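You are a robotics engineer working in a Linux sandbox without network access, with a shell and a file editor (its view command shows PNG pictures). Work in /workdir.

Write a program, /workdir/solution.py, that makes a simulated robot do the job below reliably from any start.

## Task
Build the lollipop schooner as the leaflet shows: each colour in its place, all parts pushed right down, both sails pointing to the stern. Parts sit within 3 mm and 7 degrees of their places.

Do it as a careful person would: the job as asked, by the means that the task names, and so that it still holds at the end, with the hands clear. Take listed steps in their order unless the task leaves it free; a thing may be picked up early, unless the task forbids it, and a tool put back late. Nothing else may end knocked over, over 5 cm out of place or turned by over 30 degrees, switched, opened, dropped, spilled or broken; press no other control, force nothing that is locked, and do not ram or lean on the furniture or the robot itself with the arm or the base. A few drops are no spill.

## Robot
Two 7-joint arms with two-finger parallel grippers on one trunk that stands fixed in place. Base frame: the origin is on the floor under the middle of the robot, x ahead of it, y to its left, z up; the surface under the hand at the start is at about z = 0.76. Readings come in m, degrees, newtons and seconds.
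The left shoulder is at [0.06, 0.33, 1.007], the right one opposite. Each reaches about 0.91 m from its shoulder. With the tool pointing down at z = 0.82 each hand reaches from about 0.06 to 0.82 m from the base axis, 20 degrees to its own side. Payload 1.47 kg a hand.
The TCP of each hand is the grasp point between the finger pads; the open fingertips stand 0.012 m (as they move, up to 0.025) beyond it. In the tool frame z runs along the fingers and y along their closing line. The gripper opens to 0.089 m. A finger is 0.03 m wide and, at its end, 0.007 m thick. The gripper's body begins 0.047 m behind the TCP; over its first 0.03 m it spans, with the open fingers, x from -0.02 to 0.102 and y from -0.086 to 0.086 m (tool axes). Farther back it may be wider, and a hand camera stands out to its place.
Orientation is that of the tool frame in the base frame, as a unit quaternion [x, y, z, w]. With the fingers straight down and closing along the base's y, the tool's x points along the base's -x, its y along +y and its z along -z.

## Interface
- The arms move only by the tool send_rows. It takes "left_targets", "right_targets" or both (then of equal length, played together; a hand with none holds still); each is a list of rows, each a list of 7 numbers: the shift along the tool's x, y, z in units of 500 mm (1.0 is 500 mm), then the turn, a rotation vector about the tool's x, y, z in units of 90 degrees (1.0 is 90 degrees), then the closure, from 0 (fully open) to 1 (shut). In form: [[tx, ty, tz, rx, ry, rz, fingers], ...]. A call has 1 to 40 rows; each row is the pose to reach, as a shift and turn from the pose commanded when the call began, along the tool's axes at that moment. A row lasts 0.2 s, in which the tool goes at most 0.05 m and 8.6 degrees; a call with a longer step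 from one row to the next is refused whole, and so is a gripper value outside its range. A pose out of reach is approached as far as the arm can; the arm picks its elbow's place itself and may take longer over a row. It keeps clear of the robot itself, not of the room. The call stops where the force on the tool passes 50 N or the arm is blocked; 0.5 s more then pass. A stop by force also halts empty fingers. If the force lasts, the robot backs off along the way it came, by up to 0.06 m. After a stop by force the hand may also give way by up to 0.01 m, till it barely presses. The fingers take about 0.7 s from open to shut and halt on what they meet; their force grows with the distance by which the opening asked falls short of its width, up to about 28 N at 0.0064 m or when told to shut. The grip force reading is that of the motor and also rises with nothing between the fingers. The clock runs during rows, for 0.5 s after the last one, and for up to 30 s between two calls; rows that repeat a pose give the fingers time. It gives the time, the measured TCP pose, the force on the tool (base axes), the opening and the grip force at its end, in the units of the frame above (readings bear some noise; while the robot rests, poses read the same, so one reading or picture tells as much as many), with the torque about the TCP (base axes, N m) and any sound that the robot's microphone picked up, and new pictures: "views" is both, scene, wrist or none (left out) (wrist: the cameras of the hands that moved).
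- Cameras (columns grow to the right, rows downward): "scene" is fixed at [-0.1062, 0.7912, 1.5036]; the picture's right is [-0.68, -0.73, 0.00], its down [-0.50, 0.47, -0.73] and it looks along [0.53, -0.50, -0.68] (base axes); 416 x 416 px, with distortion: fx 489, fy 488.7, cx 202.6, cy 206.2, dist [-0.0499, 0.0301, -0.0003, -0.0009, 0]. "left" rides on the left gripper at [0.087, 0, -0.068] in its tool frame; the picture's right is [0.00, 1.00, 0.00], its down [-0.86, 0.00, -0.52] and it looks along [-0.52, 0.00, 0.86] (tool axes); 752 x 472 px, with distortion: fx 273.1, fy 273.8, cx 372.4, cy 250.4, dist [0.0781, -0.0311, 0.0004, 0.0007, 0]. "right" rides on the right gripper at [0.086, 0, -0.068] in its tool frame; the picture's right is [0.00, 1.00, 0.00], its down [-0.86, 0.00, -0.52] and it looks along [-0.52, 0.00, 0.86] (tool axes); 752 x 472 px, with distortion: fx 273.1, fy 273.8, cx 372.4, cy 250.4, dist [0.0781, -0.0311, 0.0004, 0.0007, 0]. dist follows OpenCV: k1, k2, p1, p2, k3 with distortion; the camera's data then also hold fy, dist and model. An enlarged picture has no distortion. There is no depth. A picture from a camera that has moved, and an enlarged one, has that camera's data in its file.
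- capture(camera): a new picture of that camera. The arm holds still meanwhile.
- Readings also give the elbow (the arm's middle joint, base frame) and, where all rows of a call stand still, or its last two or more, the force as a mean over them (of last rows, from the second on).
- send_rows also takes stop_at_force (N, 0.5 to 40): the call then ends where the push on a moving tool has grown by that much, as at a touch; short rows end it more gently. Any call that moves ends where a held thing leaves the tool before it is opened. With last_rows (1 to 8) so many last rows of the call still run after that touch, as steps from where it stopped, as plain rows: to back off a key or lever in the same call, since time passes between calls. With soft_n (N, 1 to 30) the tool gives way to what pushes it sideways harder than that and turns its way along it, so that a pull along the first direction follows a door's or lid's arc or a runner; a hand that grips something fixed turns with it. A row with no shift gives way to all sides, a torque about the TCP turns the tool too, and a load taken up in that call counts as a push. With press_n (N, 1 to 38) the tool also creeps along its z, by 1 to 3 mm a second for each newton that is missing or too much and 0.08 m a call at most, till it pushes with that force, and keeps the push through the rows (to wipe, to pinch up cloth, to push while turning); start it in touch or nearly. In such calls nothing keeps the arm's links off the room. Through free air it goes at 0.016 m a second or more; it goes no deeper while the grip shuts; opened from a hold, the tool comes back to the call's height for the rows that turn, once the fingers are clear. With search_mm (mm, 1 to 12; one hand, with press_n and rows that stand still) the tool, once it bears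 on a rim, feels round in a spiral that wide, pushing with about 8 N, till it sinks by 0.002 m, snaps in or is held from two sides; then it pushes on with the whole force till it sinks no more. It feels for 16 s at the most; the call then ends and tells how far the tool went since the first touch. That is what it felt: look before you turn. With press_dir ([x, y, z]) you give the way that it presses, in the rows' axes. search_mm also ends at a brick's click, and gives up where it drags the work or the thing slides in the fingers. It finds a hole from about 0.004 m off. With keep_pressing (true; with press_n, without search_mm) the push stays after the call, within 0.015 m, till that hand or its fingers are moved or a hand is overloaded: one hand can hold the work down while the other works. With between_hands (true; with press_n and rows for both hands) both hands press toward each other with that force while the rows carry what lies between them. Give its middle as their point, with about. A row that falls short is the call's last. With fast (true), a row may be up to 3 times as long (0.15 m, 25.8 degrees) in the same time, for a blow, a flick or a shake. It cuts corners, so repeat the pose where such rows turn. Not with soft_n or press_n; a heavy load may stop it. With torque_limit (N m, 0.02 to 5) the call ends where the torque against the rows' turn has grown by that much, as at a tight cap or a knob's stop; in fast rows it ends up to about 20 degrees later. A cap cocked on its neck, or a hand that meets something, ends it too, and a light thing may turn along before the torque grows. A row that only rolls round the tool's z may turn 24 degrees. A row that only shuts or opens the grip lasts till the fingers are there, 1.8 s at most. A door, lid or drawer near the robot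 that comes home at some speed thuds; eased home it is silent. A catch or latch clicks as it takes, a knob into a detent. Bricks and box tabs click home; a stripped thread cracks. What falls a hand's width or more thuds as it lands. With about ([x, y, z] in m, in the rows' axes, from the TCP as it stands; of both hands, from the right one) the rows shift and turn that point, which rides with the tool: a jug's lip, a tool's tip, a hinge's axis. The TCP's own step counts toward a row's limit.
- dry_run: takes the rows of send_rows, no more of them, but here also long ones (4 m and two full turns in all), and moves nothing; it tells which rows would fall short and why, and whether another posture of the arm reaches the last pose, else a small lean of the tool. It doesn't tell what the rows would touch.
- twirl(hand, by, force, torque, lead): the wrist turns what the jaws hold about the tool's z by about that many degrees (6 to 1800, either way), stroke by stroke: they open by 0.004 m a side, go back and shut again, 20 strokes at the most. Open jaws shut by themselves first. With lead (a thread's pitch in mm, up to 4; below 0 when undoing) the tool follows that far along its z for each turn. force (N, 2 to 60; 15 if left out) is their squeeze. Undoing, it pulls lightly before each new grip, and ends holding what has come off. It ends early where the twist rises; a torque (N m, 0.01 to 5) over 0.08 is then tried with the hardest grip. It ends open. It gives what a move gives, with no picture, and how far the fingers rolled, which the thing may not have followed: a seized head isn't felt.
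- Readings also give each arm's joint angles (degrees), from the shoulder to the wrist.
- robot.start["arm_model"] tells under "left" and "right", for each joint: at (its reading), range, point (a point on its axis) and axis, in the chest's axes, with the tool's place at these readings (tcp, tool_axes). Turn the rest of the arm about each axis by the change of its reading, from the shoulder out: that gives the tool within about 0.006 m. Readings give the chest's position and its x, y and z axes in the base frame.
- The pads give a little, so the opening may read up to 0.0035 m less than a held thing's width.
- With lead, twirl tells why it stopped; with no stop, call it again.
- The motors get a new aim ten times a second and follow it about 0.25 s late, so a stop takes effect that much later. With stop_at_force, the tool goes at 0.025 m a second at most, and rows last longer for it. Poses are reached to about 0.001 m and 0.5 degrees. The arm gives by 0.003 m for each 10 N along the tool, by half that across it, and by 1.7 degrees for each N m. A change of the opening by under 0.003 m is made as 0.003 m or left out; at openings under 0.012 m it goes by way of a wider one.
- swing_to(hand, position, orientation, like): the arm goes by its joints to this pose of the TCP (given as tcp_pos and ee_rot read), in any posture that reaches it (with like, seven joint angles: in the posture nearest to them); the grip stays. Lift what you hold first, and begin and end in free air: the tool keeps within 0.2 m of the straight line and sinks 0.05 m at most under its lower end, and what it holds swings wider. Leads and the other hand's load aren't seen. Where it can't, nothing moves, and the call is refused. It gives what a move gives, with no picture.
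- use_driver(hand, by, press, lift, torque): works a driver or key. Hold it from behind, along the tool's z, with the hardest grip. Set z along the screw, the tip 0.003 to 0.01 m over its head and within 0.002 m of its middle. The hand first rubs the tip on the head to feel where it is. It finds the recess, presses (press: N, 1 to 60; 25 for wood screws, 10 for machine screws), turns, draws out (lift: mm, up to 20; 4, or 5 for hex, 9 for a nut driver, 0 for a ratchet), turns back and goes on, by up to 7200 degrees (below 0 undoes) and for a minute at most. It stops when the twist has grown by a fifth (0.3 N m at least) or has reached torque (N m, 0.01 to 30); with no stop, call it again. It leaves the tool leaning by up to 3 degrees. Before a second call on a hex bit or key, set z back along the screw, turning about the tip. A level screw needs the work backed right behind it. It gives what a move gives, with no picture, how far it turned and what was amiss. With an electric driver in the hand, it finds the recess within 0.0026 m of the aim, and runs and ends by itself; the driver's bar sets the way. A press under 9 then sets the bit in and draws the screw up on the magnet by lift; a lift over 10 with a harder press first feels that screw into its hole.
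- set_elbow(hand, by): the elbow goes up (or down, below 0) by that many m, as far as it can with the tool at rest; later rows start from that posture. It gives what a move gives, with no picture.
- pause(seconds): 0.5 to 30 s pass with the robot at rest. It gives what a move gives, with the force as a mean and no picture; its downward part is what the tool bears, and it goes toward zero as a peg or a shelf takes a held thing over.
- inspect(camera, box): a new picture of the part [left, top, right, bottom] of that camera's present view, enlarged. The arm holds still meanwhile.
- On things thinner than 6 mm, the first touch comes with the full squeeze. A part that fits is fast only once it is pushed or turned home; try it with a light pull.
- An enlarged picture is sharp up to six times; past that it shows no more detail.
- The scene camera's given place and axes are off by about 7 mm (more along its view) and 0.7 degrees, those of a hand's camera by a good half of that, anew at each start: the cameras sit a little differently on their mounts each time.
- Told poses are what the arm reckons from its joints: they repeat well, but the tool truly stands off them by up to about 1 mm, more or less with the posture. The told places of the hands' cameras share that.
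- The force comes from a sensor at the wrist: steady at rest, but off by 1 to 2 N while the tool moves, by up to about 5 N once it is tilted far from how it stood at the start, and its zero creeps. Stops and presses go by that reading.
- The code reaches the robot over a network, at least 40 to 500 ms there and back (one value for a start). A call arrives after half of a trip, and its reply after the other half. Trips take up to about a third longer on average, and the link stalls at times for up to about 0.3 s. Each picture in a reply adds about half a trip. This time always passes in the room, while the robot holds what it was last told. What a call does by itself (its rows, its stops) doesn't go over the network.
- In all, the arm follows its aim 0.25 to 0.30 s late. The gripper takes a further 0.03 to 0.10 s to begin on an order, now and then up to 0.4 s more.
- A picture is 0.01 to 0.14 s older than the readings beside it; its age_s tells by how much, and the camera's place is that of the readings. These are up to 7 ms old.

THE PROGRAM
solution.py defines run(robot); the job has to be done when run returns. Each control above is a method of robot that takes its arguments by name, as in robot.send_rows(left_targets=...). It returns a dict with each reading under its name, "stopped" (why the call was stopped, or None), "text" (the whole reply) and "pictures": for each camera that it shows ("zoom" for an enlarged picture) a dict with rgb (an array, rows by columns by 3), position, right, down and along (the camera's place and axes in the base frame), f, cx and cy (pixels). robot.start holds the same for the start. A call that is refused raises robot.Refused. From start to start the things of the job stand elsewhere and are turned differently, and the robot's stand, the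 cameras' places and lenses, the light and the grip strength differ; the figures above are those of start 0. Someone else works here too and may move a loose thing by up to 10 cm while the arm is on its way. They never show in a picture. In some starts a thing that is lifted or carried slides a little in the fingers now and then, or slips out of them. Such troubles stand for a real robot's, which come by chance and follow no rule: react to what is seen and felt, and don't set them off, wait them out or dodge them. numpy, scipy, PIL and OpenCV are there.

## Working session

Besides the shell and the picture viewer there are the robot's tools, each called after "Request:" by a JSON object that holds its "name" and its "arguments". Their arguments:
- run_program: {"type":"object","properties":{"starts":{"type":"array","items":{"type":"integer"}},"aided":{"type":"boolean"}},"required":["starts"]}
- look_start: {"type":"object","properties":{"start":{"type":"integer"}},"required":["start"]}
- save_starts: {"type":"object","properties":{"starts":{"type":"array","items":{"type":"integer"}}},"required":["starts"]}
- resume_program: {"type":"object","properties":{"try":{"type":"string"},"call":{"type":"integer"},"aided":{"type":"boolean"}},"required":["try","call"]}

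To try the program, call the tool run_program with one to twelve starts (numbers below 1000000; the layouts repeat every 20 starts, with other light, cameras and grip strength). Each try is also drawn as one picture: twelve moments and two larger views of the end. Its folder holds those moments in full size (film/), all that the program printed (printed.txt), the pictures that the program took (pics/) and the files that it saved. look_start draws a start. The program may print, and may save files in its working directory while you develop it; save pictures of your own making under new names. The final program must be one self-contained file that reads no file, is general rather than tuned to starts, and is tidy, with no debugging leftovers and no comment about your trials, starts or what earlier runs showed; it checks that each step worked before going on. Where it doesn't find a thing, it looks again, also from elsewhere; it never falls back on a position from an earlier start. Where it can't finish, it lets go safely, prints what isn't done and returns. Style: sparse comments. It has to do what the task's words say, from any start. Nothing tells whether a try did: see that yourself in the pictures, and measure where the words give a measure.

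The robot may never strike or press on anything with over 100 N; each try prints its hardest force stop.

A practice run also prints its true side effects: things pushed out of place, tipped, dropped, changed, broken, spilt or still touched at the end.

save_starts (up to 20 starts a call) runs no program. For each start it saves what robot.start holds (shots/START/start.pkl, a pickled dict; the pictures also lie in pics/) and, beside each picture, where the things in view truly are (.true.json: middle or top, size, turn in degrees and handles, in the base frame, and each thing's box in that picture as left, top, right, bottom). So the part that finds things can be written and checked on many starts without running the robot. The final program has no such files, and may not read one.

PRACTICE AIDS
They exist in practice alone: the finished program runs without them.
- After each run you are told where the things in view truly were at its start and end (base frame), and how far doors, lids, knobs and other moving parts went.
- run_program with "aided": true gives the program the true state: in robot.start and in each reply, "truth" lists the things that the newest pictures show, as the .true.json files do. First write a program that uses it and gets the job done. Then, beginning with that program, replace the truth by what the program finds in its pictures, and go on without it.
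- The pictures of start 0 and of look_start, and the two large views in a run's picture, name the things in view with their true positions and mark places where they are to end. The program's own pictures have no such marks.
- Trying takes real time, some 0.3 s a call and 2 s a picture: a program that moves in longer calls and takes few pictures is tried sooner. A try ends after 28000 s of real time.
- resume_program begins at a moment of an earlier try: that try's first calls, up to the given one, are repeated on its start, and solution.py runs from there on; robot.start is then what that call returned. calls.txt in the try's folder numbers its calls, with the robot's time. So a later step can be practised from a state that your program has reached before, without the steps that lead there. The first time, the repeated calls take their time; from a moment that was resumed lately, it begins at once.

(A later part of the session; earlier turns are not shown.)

View /workdir/v/a.jpg

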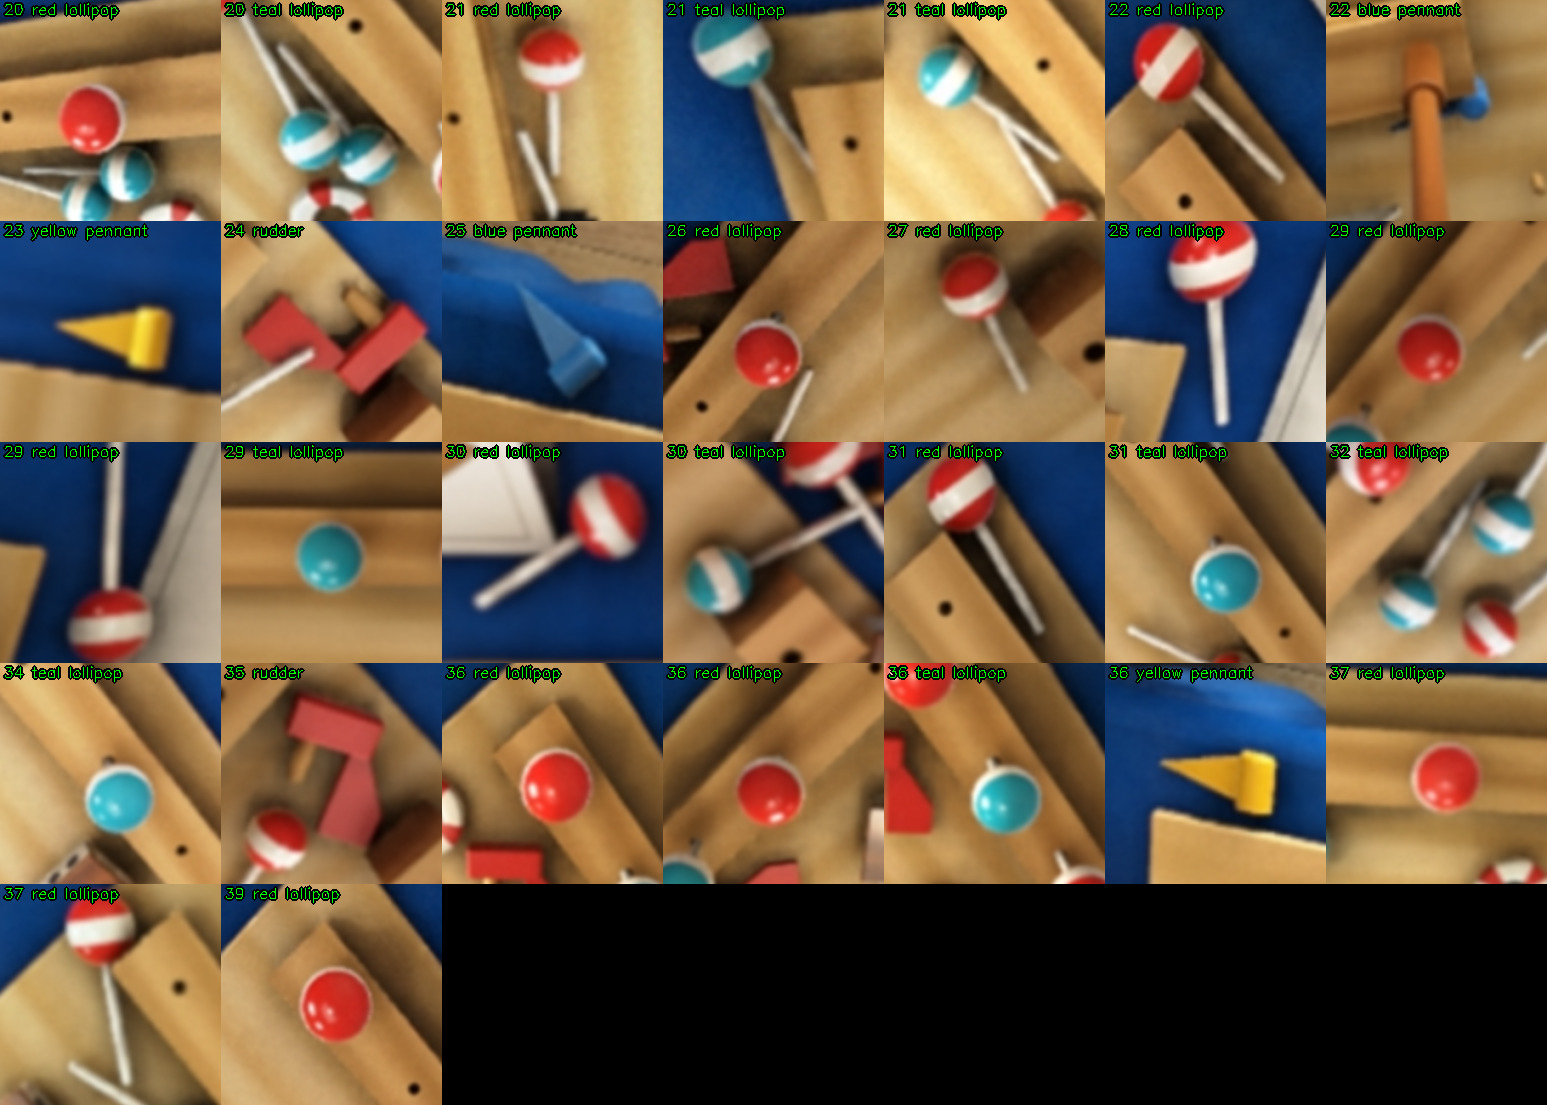

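```bash
cd /workdir; wc -l src/*; cat src/a_math.py src/b_kin.py src/c_shapes.py
```

```text
   100 src/a_math.py
   100 src/b_kin.py
    21 src/blocked.py
   292 src/c_shapes.py
    12 src/cal.py
    11 src/close.py
    14 src/close0.py
   231 src/d_vision.py
    24 src/det.py
    35 src/dev0.py
    47 src/dev1.py
    27 src/dev2.py
    52 src/dev_collect.py
    53 src/e_room.py
   260 src/f_arm.py
    68 src/g_find.py
    37 src/gather.py
    33 src/gmm.py
   208 src/h_search.py
   232 src/i_plan.py
   462 src/j_job.py
    22 src/label.py
     7 src/lg.py
    29 src/meas.py
    23 src/mock.py
    24 src/plan0.py
    64 src/shapefit.py
    11 src/sheet.py
    57 src/tools.py
  2556 total
import collections
import functools
import itertools

import cv2
import numpy as np
from scipy.linalg import block_diag
from scipy.spatial import ConvexHull
from scipy.spatial.transform import Rotation

MM = 0.001
X, Y, Z = np.eye(3)
inv, norm = np.linalg.inv, np.linalg.norm
RNG = np.random.default_rng(0)


class Trouble(Exception):
    pass


# ---------------------------------------------------------------- poses

def unit(v):
    v = np.asarray(v, float)
    return v / np.maximum(norm(v, axis=-1, keepdims=True), 1e-12)


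def pose(p=(0, 0, 0), R=None):
    T = np.eye(4)
    T[:3, 3] = p
    if R is not None:
        T[:3, :3] = R
    return T


def turn(axis, degrees):
    return pose(R=Rotation.from_rotvec(unit(axis) * np.radians(degrees)).as_matrix())


def twist(v):
    return pose(v[:3], cv2.Rodrigues(np.array(v[3:6], float))[0])


def apply(T, points):
    """The points under a pose, or under each of a stack of poses."""
    shift = T[:3, 3] if T.ndim == 2 else T[:, None, :3, 3]
    return np.asarray(points, float) @ T[..., :3, :3].swapaxes(-1, -2) + shift


def shifted(T, d):
    return pose(T[:3, 3] + d, T[:3, :3])


def backed(T, distance):
    return shifted(T, -distance * T[:3, 2])


def frame(p, z, y):
    z = unit(z)
    y = unit(y - z * np.dot(y, z))
    return pose(p, np.column_stack([np.cross(y, z), y, z]))


def rotvec(R):
    return Rotation.from_matrix(R).as_rotvec()


def angle(a, b):
    return np.degrees(np.arccos(np.clip((unit(a) * unit(b)).sum(-1), -1, 1)))


def gap(A, B):
    """Distance (m) and turn (degrees) between two poses."""
    return norm(A[:3, 3] - B[:3, 3]), np.degrees(norm(rotvec(A[:3, :3].T @ B[:3, :3])))


def blend(A, B, t):
    w = rotvec(A[:3, :3].T @ B[:3, :3])
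    return pose(A[:3, 3] + t * (B[:3, 3] - A[:3, 3]), A[:3, :3] @ Rotation.from_rotvec(w * t).as_matrix())


def heading(v):
    return np.degrees(np.arctan2(v[1], v[0]))


def level(degrees, rise=0):
    a, b = np.radians([degrees, rise])
    return np.array([np.cos(a) * np.cos(b), np.sin(a) * np.cos(b), np.sin(b)])


def aligning(a, b):
    """The smallest turn that takes direction a to direction b."""
    axis = np.cross(a, b)
    if norm(axis) < 1e-9:
        axis = np.cross(a, [0.6, 0.64, 0.48])
    return turn(axis, angle(a, b))


def about(point, T):
    return pose(point) @ T @ pose(-np.asarray(point))


# ---------------------------------------------------------------- arm kinematics

def spins(axis, a):
    """Rotation matrices about the y (1) or z (2) axis."""
    R = np.zeros(a.shape + (3, 3))
    i, j = (axis + 1) % 3, (axis + 2) % 3
    R[..., axis, axis] = 1
    R[..., i, i] = R[..., j, j] = np.cos(a)
    R[..., j, i] = np.sin(a)
    R[..., i, j] = -R[..., j, i]
    return R


def wrap(a):
    return (a + np.pi) % (2 * np.pi) - np.pi


class Chain:
    """A seven-joint arm whose axes alternate between z and y when all joints are at zero."""

    def __init__(self, model, chest):
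        self.at = np.radians(model['at'])
        self.lo, self.hi = np.radians(model['range']).T
        self.points = apply(chest, model['point'])
        self.axes = unit(np.array(model['axis']) @ chest[:3, :3].T)
        self.tool = chest @ pose(model['tcp'], Rotation.from_matrix(np.array(model['tool_axes']).T).as_matrix())
        self.skews = [np.cross(np.eye(3), a) for a in self.axes]
        T, points, axes = (a[0] for a in self.forward(np.zeros(7)))
        self.signs = np.sign(axes.sum(1))
        self.shoulder, self.rest = points[1], T[:3, :3]
        self.upper, self.lower, self.hand = points[3] - points[1], points[5] - points[3], T[:3, 3] - points[5]

    def forward(self, q):
        """Tool poses, joint points and joint axes for postures q (n, 7)."""
        q = np.atleast_2d(q) - self.at
        R, t = np.broadcast_to(np.eye(3), (len(q), 3, 3)), np.zeros((len(q), 3))
        points, axes = np.empty((len(q), 7, 3)), np.empty((len(q), 7, 3))
        for i, K in enumerate(self.skews):
            points[:, i], axes[:, i] = R @ self.points[i] + t, R @ self.axes[i]
            R = R @ (np.eye(3) + np.sin(q[:, i, None, None]) * K + (1 - np.cos(q[:, i, None, None])) * (K @ K))
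            t = points[:, i] - R @ self.points[i]
        T = np.zeros((len(q), 4, 4))
        T[:, :3, :3], T[:, :3, 3], T[:, 3, 3] = R @ self.tool[:3, :3], R @ self.tool[:3, 3] + t, 1
        return T, points, axes

    def track(self, targets, q, steps=12):
        """Postures near q that reach the targets, and whether they do."""
        q = np.array(q, float)
        for k in range(steps + 1):
            T, points, axes = self.forward(q)
            D = targets[:, :3, :3] @ T[:, :3, :3].transpose(0, 2, 1)
            e = np.hstack([targets[:, :3, 3] - T[:, :3, 3], 0.3 * Rotation.from_matrix(D).as_rotvec()])
            size = norm(e, axis=1)
            if k == steps or size.max() < 1e-4:
                return q, size < 1e-3
            J = np.concatenate([np.cross(axes, T[:, None, :3, 3] - points), 0.3 * axes], 2)
            e *= np.minimum(1, 0.15 / np.maximum(size, 1e-9))[:, None]
            A = J.transpose(0, 2, 1) @ J + 2e-4 * np.eye(6)
            q = np.clip(q + (J @ np.linalg.solve(A, e[..., None]))[..., 0], self.lo, self.hi)

    def postures(self, T, step=5):
        """The postures that reach T, sampled over the last joint, with their strain, easiest first."""
        q7 = np.radians(np.arange(-170, 170.1, step))
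        R6 = T[:3, :3] @ self.rest.T @ spins(2, -q7)
        w = T[:3, 3] - R6 @ self.hand - self.shoulder
        a, b = norm(self.upper), norm(self.lower)
        bend = ((w * w).sum(1) - a * a - b * b) / (2 * a * b)
        ok = np.abs(bend) < 1
        q7, R6, w, bend = q7[ok], R6[ok], w[ok], np.arccos(bend[ok])
        q4 = bend + np.arctan2(self.upper[0], self.upper[2]) - np.arctan2(self.lower[0], self.lower[2])
        R4, n = spins(1, q4), unit(w)
        v = self.upper + R4 @ self.lower
        base = spins(2, np.arctan2(n[:, 1], n[:, 0])) @ spins(1, np.arccos(n[:, 2]) - np.arctan2(v[:, 0], v[:, 2]))
        a5, a6 = (base @ R4)[:, :, 2], R6[:, :, 1]
        C = (a5 * n).sum(1) * (a6 * n).sum(1)
        A, B = (a5 * a6).sum(1) - C, (np.cross(n, a5) * a6).sum(1)
        c = -C / np.maximum(np.hypot(A, B), 1e-9)
        k = np.tile(np.flatnonzero(np.abs(c) < 1), 2)
        if not len(k):
            return np.zeros((0, 7)), np.zeros(0)
        swivel = wrap(np.arctan2(B, A)[k] + np.repeat([1, -1], len(k) // 2) * np.arccos(c[k]))
        R3 = Rotation.from_rotvec(n[k] * swivel[:, None]).as_matrix() @ base[k]
        W = (R3 @ R4[k]).transpose(0, 2, 1) @ R6[k]
        q = np.column_stack([np.arctan2(R3[:, 1, 2], R3[:, 0, 2]), np.arccos(np.clip(R3[:, 2, 2], -1, 1)),
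                             np.arctan2(R3[:, 2, 1], -R3[:, 2, 0]), q4[k], np.arctan2(-W[:, 0, 1], W[:, 1, 1]),
                             np.arctan2(-W[:, 2, 0], W[:, 2, 2]), q7[k]])
        other = np.column_stack([wrap(q[:, 0] + np.pi), -q[:, 1], wrap(q[:, 2] + np.pi), q[:, 3:]])
        q, swivel = np.vstack([q, other]) * self.signs, np.tile(swivel, 2)
        strain = self.strain(q) + (swivel / 0.9) ** 2
        order = np.argsort(strain)
        order = order[strain[order] < 8]
        return q[order], strain[order]

    def strain(self, q):
        room = np.degrees(np.minimum(q - self.lo, self.hi - q))
        room[:, [3, 5]] = np.minimum(room[:, [3, 5]], np.degrees(q[:, [3, 5]]) - [28, 5])
        cost = (np.maximum(0, 1 - room / 35) ** 2).sum(1) * 3 + 0.15 * (q[:, 2] ** 2 + 0.3 * q[:, 4] ** 2)
        return np.where(room.min(1) < 8, np.inf, cost)


# ---------------------------------------------------------------- shapes (millimetres)

ANY, RED, TEAL, YELLOW, BLUE, WHITE, BROWN, WOOD, NAVY, DARK, CLOTH = range(11)


def bounds(points):
    middle = (points.min(0) + points.max(0)) / 2
    return middle, points.max(0) - middle, norm(points - middle, axis=1).max()


def outside(points, solid):
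    """Distance from the solid's bounding box."""
    excess = np.maximum(np.abs(points - solid.middle) - solid.half, 0)
    return np.sqrt(np.einsum('ij,ij->i', excess, excess))


class Piece:
    """A convex solid of one colour. The edges of a rough piece are not used for fitting."""

    def __init__(self, points, colour, rough=False):
        points = np.array(points, float) * MM
        self.hull = hull = ConvexHull(points)
        self.colour, self.rough = colour, rough
        self.corners = points[hull.vertices]
        self.planes = np.unique(hull.equations.round(7), axis=0)
        self.middle, self.half, self.radius = bounds(self.corners)

    def depth(self, points):
        return (points @ self.planes[:, :3].T + self.planes[:, 3]).max(1)

    def edges(self, spacing):
        """Rows of point, tangent and the normals of the two faces that meet there."""
        hull, rows = self.hull, []
        for i, (face, neighbours) in enumerate(zip(hull.simplices, hull.neighbors)):
            for k, j in enumerate(neighbours):
                n0, n1 = hull.equations[i, :3], hull.equations[j, :3]
                if i < j and n0 @ n1 < 0.99999:
                    a, b = hull.points[np.delete(face, k)]
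                    n = int(norm(b - a) / spacing) + 1
                    t = (np.arange(n)[:, None] + 0.5) / n
                    rows.append(np.hstack([a + t * (b - a), np.tile(np.r_[unit(b - a), n0, n1], (n, 1))]))
        return np.vstack(rows)

    def skin(self, spacing, rng):
        """Rows of point and normal, about `spacing` apart."""
        tri = self.hull.points[self.hull.simplices]
        area = np.cumsum(norm(np.cross(tri[:, 1] - tri[:, 0], tri[:, 2] - tri[:, 0]), axis=1) / 2)
        k = np.searchsorted(area, np.arange(rng.random() * spacing ** 2, area[-1], spacing ** 2))
        return np.hstack([(rng.dirichlet([1, 1, 1], len(k))[..., None] * tri[k]).sum(1), self.hull.equations[k, :3]])


def thin_out(points, cell):
    return np.unique(np.floor(points / cell).astype(int), axis=0, return_index=True)[1]


class Shape:
    def __init__(self, pieces, grain=2.0, round_=False):
        self.pieces, self.grain, self.round = pieces, grain * MM, round_
        self.corners = np.vstack([p.corners for p in pieces])
        self.middle, self.half, self.radius = bounds(self.corners)

    def edges(self):
        return np.vstack([p.edges(min(self.grain, 4 * MM) / 2) for p in self.pieces if not p.rough])

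    def skin(self):
        """Rows of point, normal and colour on the outer surface."""
        rng, rows = np.random.default_rng(0), []
        for piece in self.pieces:
            s = piece.skin(self.grain, rng)
            for other in self.pieces:
                if other is not piece and len(s):
                    s = s[other.depth(s[:, :3] + 2e-5 * s[:, 3:]) > 0]
            rows.append(np.column_stack([s, np.full(len(s), piece.colour)]))
        return np.vstack(rows)

    def cloud(self):
        spacing = max(2.5 * MM, self.grain / 3)
        points = np.vstack([self.corners] + [p.edges(spacing)[:, :3] for p in self.pieces])
        return points[thin_out(points, spacing)]

    def distance(self, points, limit):
        """A lower bound, between 0 and `limit`, of each point's distance."""
        flat = points.reshape(-1, 3)
        result = np.full(len(flat), float(limit))
        near = np.flatnonzero(outside(flat, self) < limit)
        flat = flat[near]
        for piece in self.pieces if len(near) else []:
            d = outside(flat, piece)
            k = np.flatnonzero(d < limit)
            if len(k):
                result[near[k]] = np.minimum(result[near[k]], np.maximum(d[k], piece.depth(flat[k])))
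        return result.reshape(points.shape[:-1])

    def cast(self, origin, rays, far, colour):
        """Shortens the rays (`far`) that hit this shape and notes the colour; returns which they are."""
        def passing(index, middle, radius):
            along = rays[index] @ (middle - origin)
            return index[(np.sum((middle - origin) ** 2) - along ** 2 < radius ** 2) & (along - radius < far[index])]

        hits = np.zeros(len(rays), bool)
        near = passing(np.arange(len(rays)), self.middle, self.radius)
        for piece in self.pieces if len(near) else []:
            k = passing(near, piece.middle, piece.radius)
            if len(k):
                slope = rays[k] @ piece.planes[:, :3].T + 1e-12
                t = -(piece.planes[:, :3] @ origin + piece.planes[:, 3]) / slope
                enter, leave = np.where(slope < 0, t, -9).max(1), np.where(slope > 0, t, 9).min(1)
                ok = (enter < leave) & (enter > 0.005) & (enter < far[k])
                far[k[ok]], colour[k[ok]], hits[k[ok]] = enter[ok], piece.colour, True
        return hits


def box(xs, ys, zs):
    return list(itertools.product(xs, ys, zs))


def lathe(profile, x=0, y=0, sides=24):
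    a = np.arange(sides) * 2 * np.pi / sides
    grow = 2 / (1 + np.cos(np.pi / sides))
    return [(x + grow * r * np.cos(t), y + grow * r * np.sin(t), z) for r, z in profile for t in a]


def rod(r, z0, z1, x=0, y=0, sides=24):
    return lathe([(r, z0), (r, z1)], x, y, sides)


def plate(outline, half):
    return [(x, y, z) for x, z in outline for y in (-half, half)]


def bevelled(xs, ys, zs, r):
    inner = [(a + r, b - r) for a, b in (xs, ys, zs)]
    return box(xs, inner[1], inner[2]) + box(inner[0], ys, inner[2]) + box(inner[0], inner[1], zs)


def hole(r, x, y, z):
    return Piece(rod(r, z - 0.3, z + 0.04, x, y, 20), DARK)


# The hull's frame: origin on the deck at the main mast's hole, x to the bow.
DECK = 50
HOLES = [(-110, 0, 3.9), (0, 0, 4.9), (102, 0, 4.9), (22, 33, 2.4), (22, -33, 2.4), (70, 33, 2.4), (70, -33, 2.4)]


def hull_shape():
    outline = [(-124, 34), (-86, 44), (-26, 50), (34, 50), (84, 45), (124, 32.5), (174, 2)]

    def ring(z, k=1.0, j=1.0):
        return [(25 + j * (x - 25), s * k * y, z) for x, y in outline for s in (-1, 1)]

    pieces = [Piece(ring(0) + ring(-2.5), WOOD), Piece(ring(-2.5) + ring(-29, 0.97, 0.99), NAVY, True),
              Piece(ring(-29, 0.97, 0.99) + ring(-DECK, 0.72, 0.88), RED, True)]
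    pieces += [Piece(rod(4, 0, 9, x), WOOD, True) for x in (-72, -46)]
    return Shape(pieces + [hole(r, x, y, 0) for x, y, r in HOLES], 7)


def rudder_shape():
    return Shape([Piece(bevelled((-25, 13), (-7, 7), (0, 16), 1), RED),
                  Piece(plate([(-17, 0.5), (-25, 0.5), (-41, -22), (-41, -38), (-17, -38)], 3), RED),
                  Piece(lathe([(3.5, 0.5), (3.5, -17), (2, -18.5)]), WOOD)])


def cabin_shape():
    pieces = [Piece(box((-25, 25), (-19, 19), (0, 22)), WHITE), Piece(bevelled((-27, 27), (-21, 21), (22, 26), 0.5), BROWN),
              Piece(lathe([(7.5, 26), (7.5, 33), (5.5, 35)]), BROWN)]
    for x in (-14, 0, 14):
        pieces.append(Piece([(x + a, z, 11.5 + b) for a, b, z in rod(4.6, -19.3, 19.3, sides=16)], NAVY))
    return Shape(pieces, 3)


def buoy_shape():
    section = [(9.5, 2), (11.5, 0), (18, 0), (20, 2), (20, 10), (18, 12), (11.5, 12), (9.5, 10)]
    cuts = np.add.outer(np.arange(0, 360, 90), [-15.7, 0, 15.7, 30.4, 45, 59.6]).ravel()
    return Shape([Piece([r * level(a) + z * Z for r, z in section for a in ends], RED if k % 6 < 2 else WHITE)
                  for k, ends in enumerate(zip(cuts, np.roll(cuts, -1)))])


def mast_shape():
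    return Shape([Piece(lathe([(3, -23), (4.5, -21), (4.5, 0)]), WOOD, True), Piece(lathe([(8, 0), (8, 44), (7, 45)]), BROWN),
                  Piece(lathe([(5, 45), (5, 148.5), (3.5, 150)]), BROWN),
                  Piece(lathe([(3, 150), (3, 162.5), (0.8, 165)]), YELLOW)], 3, True)


def lollipop_shape(colour):
    def zone(a, b, n):
        return lathe([(13.03 * np.cos(t), 13.03 * np.sin(t)) for t in np.radians(np.linspace(a, b, n))])

    return Shape([Piece(zone(19, 88, 7), colour), Piece(zone(-19, 19, 4), WHITE), Piece(zone(-88, -19, 7), colour),
                  Piece(lathe([(2, -12), (2, -64), (1.2, -65)], sides=16), WHITE)], round_=True)


def sail_shape(foot, colour, stripe):
    def strip(z0, z1):
        rear = np.interp([z0, z1], [7, 98], [-foot, -13])
        return [(-8.5, z0), (-8.5, z1), (rear[0], z0), (rear[1], z1)]

    pieces = [Piece(rod(9, 0, 50), colour), Piece(rod(5.5, -0.04, 50.04), ANY),
              Piece(plate(strip(7, 98) + strip(0, 7), 1.5), colour)]
    return Shape(pieces + [Piece(plate(strip(z, z + 9.5), 1.7), stripe) for z in (16.5, 36.5, 56.5)], 3.5)


def pennant_shape(colour):
    return Shape([Piece(lathe([(7, 0), (7, 19), (5, 21)]), colour),
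                  Piece(plate([(-6.5, 1.5), (-6.5, 19), (-40, 11.5), (-40, 10.5)], 1), colour),
                  Piece(rod(4.5, -0.04, 1), ANY)], 1.5)


def board_shape(fittings):
    return Shape([Piece(box((-120, 120), (-135, 135), (-9, 0)), WOOD)] + fittings, 9)


def lollipop_board():
    pieces = [Piece(box((58, 92), (-113, 113), (0, 27)), WOOD), Piece(box((-65, -25), (-117, -82), (0, 42)), WOOD)]
    return board_shape(pieces + [hole(2.4, 75, y, 27) for y in (-90, -30, 30, 90)] + [hole(3.9, -45, -95, 42)])


def rigging_board():
    pieces = [Piece(box((-88, -52), (-75, 39), (0, 27)), WOOD)] + [hole(4.9, -70, y, 27) for y in (19, -56)]
    pieces += [Piece(rod(5, 0, 36, x, -100, 12), WOOD, True) for x in (10, 75)]
    return board_shape(pieces + [Piece(rod(2.5, 0, 15, x, 60, 12), WOOD, True) for x in (10, 75)])


def tip_reach(width):
    """How far the fingertips stand beyond the TCP."""
    return (np.sqrt(55 ** 2 - (width / MM / 2 - 8.9) ** 2) - 31.2) * MM


@functools.lru_cache(256)
def hand_shape(width):
    w, tip = width / MM / 2, tip_reach(width) / MM
    rough = [box((-23, 23), (-49, 49), (-46,)) + box((-39, 39), (-53, 53), (-150,)),
             lathe([(44, -150), (54, -180), (50, -250)], sides=8), box((-57, -30), (-19, 19), (-122, -77)),
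             box((70, 112), (-17, 17), (-100, -60)), box((30, 40), (-10, 10), (-135, -105)) + box((80, 95), (-10, 10), (-98, -80))]
    pieces = [Piece(points, ANY, True) for points in rough]
    for s in (-1, 1):
        pieces += [Piece(box((-15.5, 15.5), (s * (w + 2), s * (w + 7)), (tip - 41, tip)), DARK),
                   Piece(box((-15, 15), (s * w, s * (w + 2)), (tip - 39, tip - 0.7)), DARK),
                   Piece(box((-9, 9), (s * (w + 7), s * (w + 14)), (tip - 42, tip - 12)), DARK, True),
                   Piece(box((-16, 16), (s * (w + 2), s * (w + 19)), (tip - 40,))
                         + box((-16, 16), (s * (10 + w / 2), s * (w + 48)), (-50, -72)), DARK, True)]
    return Shape(pieces, 3)


@functools.cache
def ball_shape(radius):
    profile = [(radius / MM * np.cos(t), radius / MM * np.sin(t)) for t in np.radians([-80, -40, 0, 40, 80])]
    return Shape([Piece(lathe(profile, sides=8), ANY, True)], 40)


SHAPES = {
    'hull': hull_shape(), 'lollipop board': lollipop_board(), 'rigging board': rigging_board(),
    'rudder': rudder_shape(), 'cabin': cabin_shape(), 'lifebuoy': buoy_shape(), 'mast': mast_shape(),
    'red lollipop': lollipop_shape(RED), 'teal lollipop': lollipop_shape(TEAL),
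    'white sail': sail_shape(92, WHITE, NAVY), 'red sail': sail_shape(72, RED, WHITE),
    'blue pennant': pennant_shape(BLUE), 'yellow pennant': pennant_shape(YELLOW)}

SEATS = {
    'hull': [],
    'lollipop board': [('lollipop', (75, y, 68)) for y in (-90, -30, 30, 90)] + [('rudder', (-45, -95, 42))],
    'rigging board': [('mast', (-70, y, 27)) for y in (19, -56)] + [('sail', (x, -100, 0)) for x in (10, 75)]}


class Thing:
    def __init__(self, kind, T, shape=None):
        self.kind, self.T, self.shape = kind, T, shape or SHAPES[kind]

    @property
    def middle(self):
        return apply(self.T, self.shape.middle)

    def distance(self, points, limit):
        return self.shape.distance(apply(inv(self.T), points), limit)

    def cast(self, origin, rays, far, colour):
        return self.shape.cast(apply(inv(self.T), origin), rays @ self.T[:3, :3], far, colour)


def clearance(shape, poses, things, limit=0.02):
    """For each pose of the shape, how near it comes to the things."""
    best, middles = np.full(len(poses), limit), apply(poses, [shape.middle])[:, 0]
    for thing in things:
        k = np.flatnonzero((norm(middles - thing.middle, axis=1) < shape.radius + thing.shape.radius + limit) & (best > 0))
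        if len(k):
            D = inv(thing.T) @ poses[k]
            best[k] = np.minimum.reduce([best[k], thing.shape.distance(apply(D, shape.corners), limit).min(1),
                                         shape.distance(apply(inv(D), thing.shape.cloud), limit).min(1)])
    return best
```

```bash
cd /workdir; cat src/e_room.py src/f_arm.py
```

```text
# ---------------------------------------------------------------- the room

CELL, CORNER, GRID = 0.004, np.array([0.1, -0.75]), np.array([225, 450])


class Room:
    """The table, the things of the job and the clutter around them."""

    def __init__(self):
        self.table, self.front = 0.76, 0.0
        self.things = []
        self.inside = np.full(GRID, 0.15)

    def depth(self, points):
        """How far inside the clutter's outline the points lie."""
        cell = np.clip(((points[..., :2] - CORNER) / CELL).astype(int), 0, GRID - 1)
        return self.inside[cell[..., 0], cell[..., 1]]

    def ground(self, points):
        """Distance from the table and from the clutter, which is taken to rise steeply from where it begins."""
        inside, height = self.depth(points), points[..., 2] - self.table
        top = 0.28 + 4 * np.maximum(inside - 0.15, 0)
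        return np.minimum(height, np.maximum((height - 0.02 - 2.5 * inside) / 2.7, height - top))

    def clearance(self, shape, poses, things, limit=0.02):
        best = np.clip(self.ground(apply(poses, shape.corners)).min(1), 0, limit)
        k = np.flatnonzero(best > 0)
        best[k] = np.minimum(best[k], clearance(shape, poses[k], things, limit))
        return best

    def find(self, kind):
        return [t for t in self.things if t.kind == kind]


class Relief:
    """The height of the hull and the boards round a place, with their holes and without their pins."""

    def __init__(self, room, things, centre, radius):
        self.corner, self.count = centre[:2] - radius, int(radius / MM)
        eye, z = np.r_[centre[:2], 8.0], np.full((self.count,) * 2, room.table)
        rays = unit(np.dstack([self.corner + 2 * MM * (np.indices(z.shape).transpose(1, 2, 0) + 0.5), z]) - eye).reshape(-1, 3)
        far, colour = (room.table - eye[2]) / rays[:, 2], np.zeros(len(rays), int)
        for thing in (t for t in things if t.kind in SEATS):
            thing.cast(eye, rays, far, colour)
        top = cv2.morphologyEx((eye[2] + far * rays[:, 2]).reshape(z.shape), cv2.MORPH_OPEN, np.ones((7, 7)))
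        holes = cv2.dilate((colour == DARK).reshape(z.shape).astype(np.uint8), np.ones((3, 3)))
        self.top = np.maximum(cv2.erode(top, np.ones((2, 2))) - 0.025 * holes, room.table)

    def height_over(self, points):
        cell = np.clip(((points[..., :2] - self.corner) / (2 * MM)).astype(int), 0, self.count - 1)
        return points[..., 2] - self.top[cell[..., 0], cell[..., 1]]


# ---------------------------------------------------------------- arms

SPAN = 0.0888
LINK_RADII = np.array([0.085, 0.08, 0.08, 0.09, 0.065, 0.06, 0.06, 0.06, 0.07, 0.055])
MARGIN = 0.012


class Arm:
    def __init__(self, robot, side, room):
        self.robot, self.side, self.room = robot, side, room
        start = robot.start
        self.chain = Chain(start['arm_model'][side], pose(start['chest position'], np.transpose(start['chest axes'])))
        self.other = self.load = self.grip = self.pinch = None
        self.read(start)
        self.closure = float(np.clip(1 - self.width / SPAN, 0, 1))
        self.lens = start['pictures'][side]
        self.told_mount = self.mount = inv(self.T) @ camera_pose(self.lens)
        self.balance = np.ones(3, np.float32)

    def read(self, reply, expected=None):
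        told = pose(reply[self.side + '_tcp_pos'], Rotation.from_quat(reply[self.side + '_ee_rot']).as_matrix())
        as_expected = expected is not None and np.less(gap(told, expected), (1.5 * MM, 0.4)).all()
        self.T = expected if as_expected else told
        self.q = np.radians(reply[self.side + '_joint angles'])
        self.width = reply[self.side + '_gripper_width']
        self.force = np.array(reply[self.side + '_ft_force'])
        self.carry()

    def carry(self):
        if self.load:
            self.load.T = self.T @ self.grip

    def hold(self, thing):
        self.load, self.grip = thing, thing and inv(self.T) @ thing.T

    # -------- what is in the way

    def links(self, points, axes):
        """Centres of the balls that cover the arm."""
        shoulder, upper, wrist = points[:, 1], points[:, 2], points[:, 5]
        forearm = [wrist - d * axes[:, 4] for d in (0.32, 0.24, 0.16, 0.08)]
        return np.stack([shoulder, (shoulder + upper) / 2, upper, points[:, 3], *forearm, wrist, points[:, 6]], 1)

    def hand(self, T=None, width=None):
        width = self.width if width is None else width
        return Thing('hand', self.T if T is None else T, hand_shape(round(max(width, 0), 4)))

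    def body(self, q=None, width=None):
        T, points, axes = self.chain.forward(self.q if q is None else q)
        balls = [Thing('arm', pose(c), ball_shape(r)) for c, r in zip(self.links(points, axes)[0], LINK_RADII)]
        return balls + [self.hand(None if q is None else T[0], width)]

    def link_clearance(self, q, things):
        centres = self.links(*self.chain.forward(q)[1:])[:, 2:]
        gaps = [self.room.ground(centres)] + [t.distance(centres, 0.12) for t in things]
        return (np.min(gaps, 0) - LINK_RADII[2:]).min(1)

    def obstacles(self):
        return [t for t in self.room.things if t is not self.load] + self.other.body()

    def clearance(self, q, things):
        T = self.chain.forward(q)[0]
        gaps = [self.room.clearance(self.hand().shape, T, things), self.link_clearance(q, things)]
        if self.load:
            gaps.append(self.room.clearance(self.load.shape, T @ self.grip, things))
        return np.min(gaps, 0)

    def posture(self, T, things, through=(), near=None):
        """A posture at T from which the poses `through` can be reached in straight lines, and its cost."""
        Q, cost = self.chain.postures(T)
        if near is not None:
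            cost = cost + ((Q - near) ** 2) @ [0.12, 0.1, 0.12, 0.1, 0.12, 0.1, 0.03]
        order = np.argsort(cost)[:60]
        if len(order):
            order = order[self.link_clearance(Q[order], things) > MARGIN + 3 * MM][:24:2]
        if len(order):
            Q, cost = Q[order], cost[order]
            for target in through:
                ends, ok = self.chain.track(np.tile(target, (len(Q), 1, 1)), Q)
                ok &= self.link_clearance(ends, things) > MARGIN / 2
                cost = cost + np.where(ok, np.maximum(0, self.chain.strain(ends) - self.chain.strain(Q)), np.inf)
            if np.isfinite(cost.min()):
                return Q[cost.argmin()], cost.min()
        return None, np.inf

    def passable(self, a, b, things, over_table):
        T = self.chain.forward(np.linspace(a, b, 9))[0]
        if over_table and T[:, 0, 3].min() < min(self.room.front + 0.04, T[0, 0, 3] - 0.01, T[-1, 0, 3] - 0.01):
            return False
        length = norm(np.diff(apply(T, [[0, 0, 0.12], [0.11, 0, -0.08], [0, 0, -0.25]]), axis=0), axis=2).max(1).sum()
        share = np.linspace(0, 1, int(length / 0.015) + 2)
        gaps = self.clearance(a + share[:, None] * (b - a), things)
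        need = np.minimum(0.8 * gaps[0] + 0.15 * share * length, 0.8 * gaps[-1] + 0.15 * (1 - share) * length)
        return (gaps >= np.minimum(MARGIN, need)).all()

    def route(self, goal):
        things = self.obstacles()
        ends = np.array([self.q, (self.q + goal) / 2, goal])
        poses = self.chain.forward(ends)[0]
        for trial in range(50):
            over_table = bool(self.load) and trial < 25
            vias = []
            if trial % 25:
                size = 0.05 + 0.008 * (trial % 25)
                lifts = size * (Z + 0.3 * RNG.normal(size=(3, 3)))
                lifts[1, :2] += RNG.uniform(0, 1) * ((poses[0, :2, 3] + poses[2, :2, 3]) / 2 - poses[1, :2, 3])
                vias = self.chain.track(np.array([shifted(T, d) for T, d in zip(poses, lifts)]), ends)[0]
                vias = list(vias[[[1], [0, 2], [0, 1, 2]][trial % 3]])
                if not np.isfinite(self.chain.strain(np.array(vias))).all() or self.clearance(vias, things).min() < MARGIN:
                    continue
            path = [self.q] + vias + [goal]
            if all(self.passable(a, b, things, over_table) for a, b in zip(path, path[1:])):
                return path[1:]
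        return None

    # -------- moves

    def rows(self, poses, **options):
        """Sends the poses as rows; returns why the call was stopped, if it was."""
        steps = [inv(self.T) @ T for T in poses]
        rows = [[*(D[:3, 3] / 0.5).tolist(), *(rotvec(D[:3, :3]) * 2 / np.pi).tolist(), self.closure] for D in steps]
        reply = self.robot.send_rows(**{self.side + '_targets': rows}, **options)
        self.read(reply, None if reply['stopped'] or 'press_n' in options else poses[-1])
        return reply['stopped']

    def line(self, *stops, step=0.02, **options):
        poses = []
        for a, b in zip((self.T,) + stops, stops):
            shift, degrees = gap(a, b)
            count = int(max(shift / step, degrees / 6, degrees * 0.001 / step)) + 1
            poses += [blend(a, b, k / count) for k in range(1, count + 1)]
        poses.append(stops[-1])
        for k in range(0, len(poses), 40):
            stopped = self.rows(poses[k:k + 40], **options)
            if stopped:
                return stopped
        return None

    def open(self, width):
        closure = float(np.clip(1 - width / SPAN, 0, 1))
        if abs(closure - self.closure) > 0.005:
            self.closure = closure
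            self.rows([self.T])

    def grasps(self, width):
        """Whether the opening is that of a hold on something this wide."""
        return max(width - 4 * MM, 0.2 * width) < self.width < width + 2.5 * MM

    def swing(self, q, splits=0):
        """Goes straight through joint space, in pieces that the robot will not take a detour for."""
        poses = self.chain.forward(np.linspace(self.q, q, 15))[0]
        T, track = poses[-1], poses[:, :3, 3]
        plain = (np.abs(q - self.q).max() < (1.0 if self.load else 2.2)
                 and track[:, 2].min() > min(track[0, 2], track[-1, 2]) - 0.035
                 and norm(track - np.linspace(track[0], track[-1], 15), axis=1).max() < 0.15)
        if plain:
            try:
                reply = self.robot.swing_to(hand=self.side, position=T[:3, 3].tolist(), like=np.degrees(q).tolist(),
                                            orientation=Rotation.from_matrix(T[:3, :3]).as_quat().tolist())
            except self.robot.Refused:
                splits += 1
            else:
                self.read(reply)
                if reply['stopped']:
                    raise Trouble(f'the {self.side} arm was stopped on its way')
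                return
        if splits > 3:
            raise Trouble(f'the {self.side} arm found no way')
        self.swing((self.q + q) / 2, splits)
        self.swing(q, splits)

    def reach(self, q):
        """Goes to the posture if there is a clear way."""
        path = self.route(q)
        for via in path or []:
            self.swing(via)
        return path is not None

    def travel(self, q):
        if self.other.clearance([self.other.q], self.body(q))[0] < MARGIN or not self.reach(q):
            self.other.park()
            if not self.reach(q):
                raise Trouble(f'no clear way for the {self.side} arm')

    def bodies(self, poses):
        """The arm as it will stand at these tool poses, going there in straight lines."""
        Q = self.chain.track(np.array(poses), np.tile(self.q, (len(poses), 1)))[0]
        return [thing for q in Q for thing in self.body(q, self.width + 0.02)]

    def make_room(self, poses):
        if self.other.clearance([self.other.q], self.bodies(poses))[0] < MARGIN:
            self.other.park()

    def park(self):
        sign = np.sign(self.chain.shoulder[1])
        places = [frame([0.36, sign * y, self.room.table + 0.36], -Z, level(a)) for y in (0.62, 0.5) for a in range(0, 360, 60)]
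        options = [self.posture(T, self.obstacles(), near=self.q) for T in places]
        if not any(self.reach(q) for q, _ in sorted((o for o in options if o[0] is not None), key=lambda o: o[1])[:4]):
            raise Trouble(f'the {self.side} arm cannot get out of the way')

    # -------- pictures

    def camera(self, T=None):
        T = self.T if T is None else T
        return Camera(self.lens, T @ self.mount, [self.hand(T)] + self.other.body())

    def picture(self, points=None):
        """The whole view, or the part of it that holds the points."""
        if points is None:
            picture = self.robot.capture(camera=self.side)['pictures'][self.side]
        else:
            size, local = self.camera().size, apply(inv(self.T @ self.mount), points)
            local = np.clip(local / np.maximum(local[:, 2:], 1e-3), -1.4, 1.4)
            uv = np.clip(cv2.projectPoints(local, 0 * Z, 0 * Z, *lens_of(self.lens))[0][:, 0], 0, size)
            half = size / 2 * np.clip(((np.ptp(uv, axis=0) + 12) / size).max(), 1 / 6, 1)
            middle = np.clip((uv.min(0) + uv.max(0)) / 2, half, size - half)
            window = np.r_[middle - half, middle + half].astype(int).tolist()
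            picture = self.robot.inspect(camera=self.side, box=window)['pictures']['zoom']
        self.T = camera_pose(picture) @ inv(self.told_mount)
        self.carry()
        return View(picture, self.T @ self.mount, [self.hand()] + self.other.body(), self)

    def look_at(self, points, distances, penalty, hiders, keep_off=()):
        """Brings the camera to where it sees the points, if it can; `penalty` rates directions from them to it."""
        target, things = points.mean(0), self.obstacles() + list(keep_off)

        def hidden(T):
            return 8 * (1 - self.camera(T).sees(points, hiders).mean())

        options = []
        for rise, bearing in itertools.product((20, 32, 45, 58, 72), range(0, 360, 24)):
            way = level(bearing, rise)
            cost = penalty(way)
            for roll, aim in itertools.product(range(0, 360, 45), (-4, 18)) if cost < 6 else []:
                C = frame(target, -way, -Z) @ turn(Z, roll) @ turn(X, -aim) @ inv(self.mount)
                lean = (angle(C[:3, 2], -Z) / 60) ** 2
                for k, distance in enumerate(distances) if lean < 2 else []:
                    T = shifted(C, way * distance)
                    if 0.25 < norm(T[:3, 3] - 0.25 * T[:3, 2] - self.chain.shoulder) < 0.66:
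                        options.append((cost + 0.4 * k + lean + 2 * norm(T[:3, 3] - self.T[:3, 3]), T))
        options.sort(key=lambda o: o[0])
        away, found = self.camera().eye - target, [(12, None)]
        if 0.8 * min(distances) < norm(away) < 1.1 * max(distances) and self.clearance([self.q], things)[0] > MARGIN:
            found.append((penalty(unit(away)) + hidden(self.T), self.q))
        for k in range(0, len(options), 60):
            lowest = min(cost for cost, _ in found)
            batch = [o for o in options[k:k + 60] if o[0] < lowest + 0.3]
            if not batch or (k > 240 and lowest < 7):
                break
            for (cost, T), room in zip(batch, self.room.clearance(self.hand().shape, np.array([T for _, T in batch]), things, 0.03)):
                if room > 0.025 and len(self.chain.postures(T, 15)[0]) and (cost := cost + hidden(T)) < lowest + 0.3:
                    q, strain = self.posture(T, things, near=self.q)
                    found.append((cost + 0.5 * strain, q))
                    lowest = min(lowest, found[-1][0])
        for _, q in sorted(found, key=lambda o: o[0])[:4]:
            if q is None or q is self.q or self.reach(q):
                return q is not None
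        return False
```

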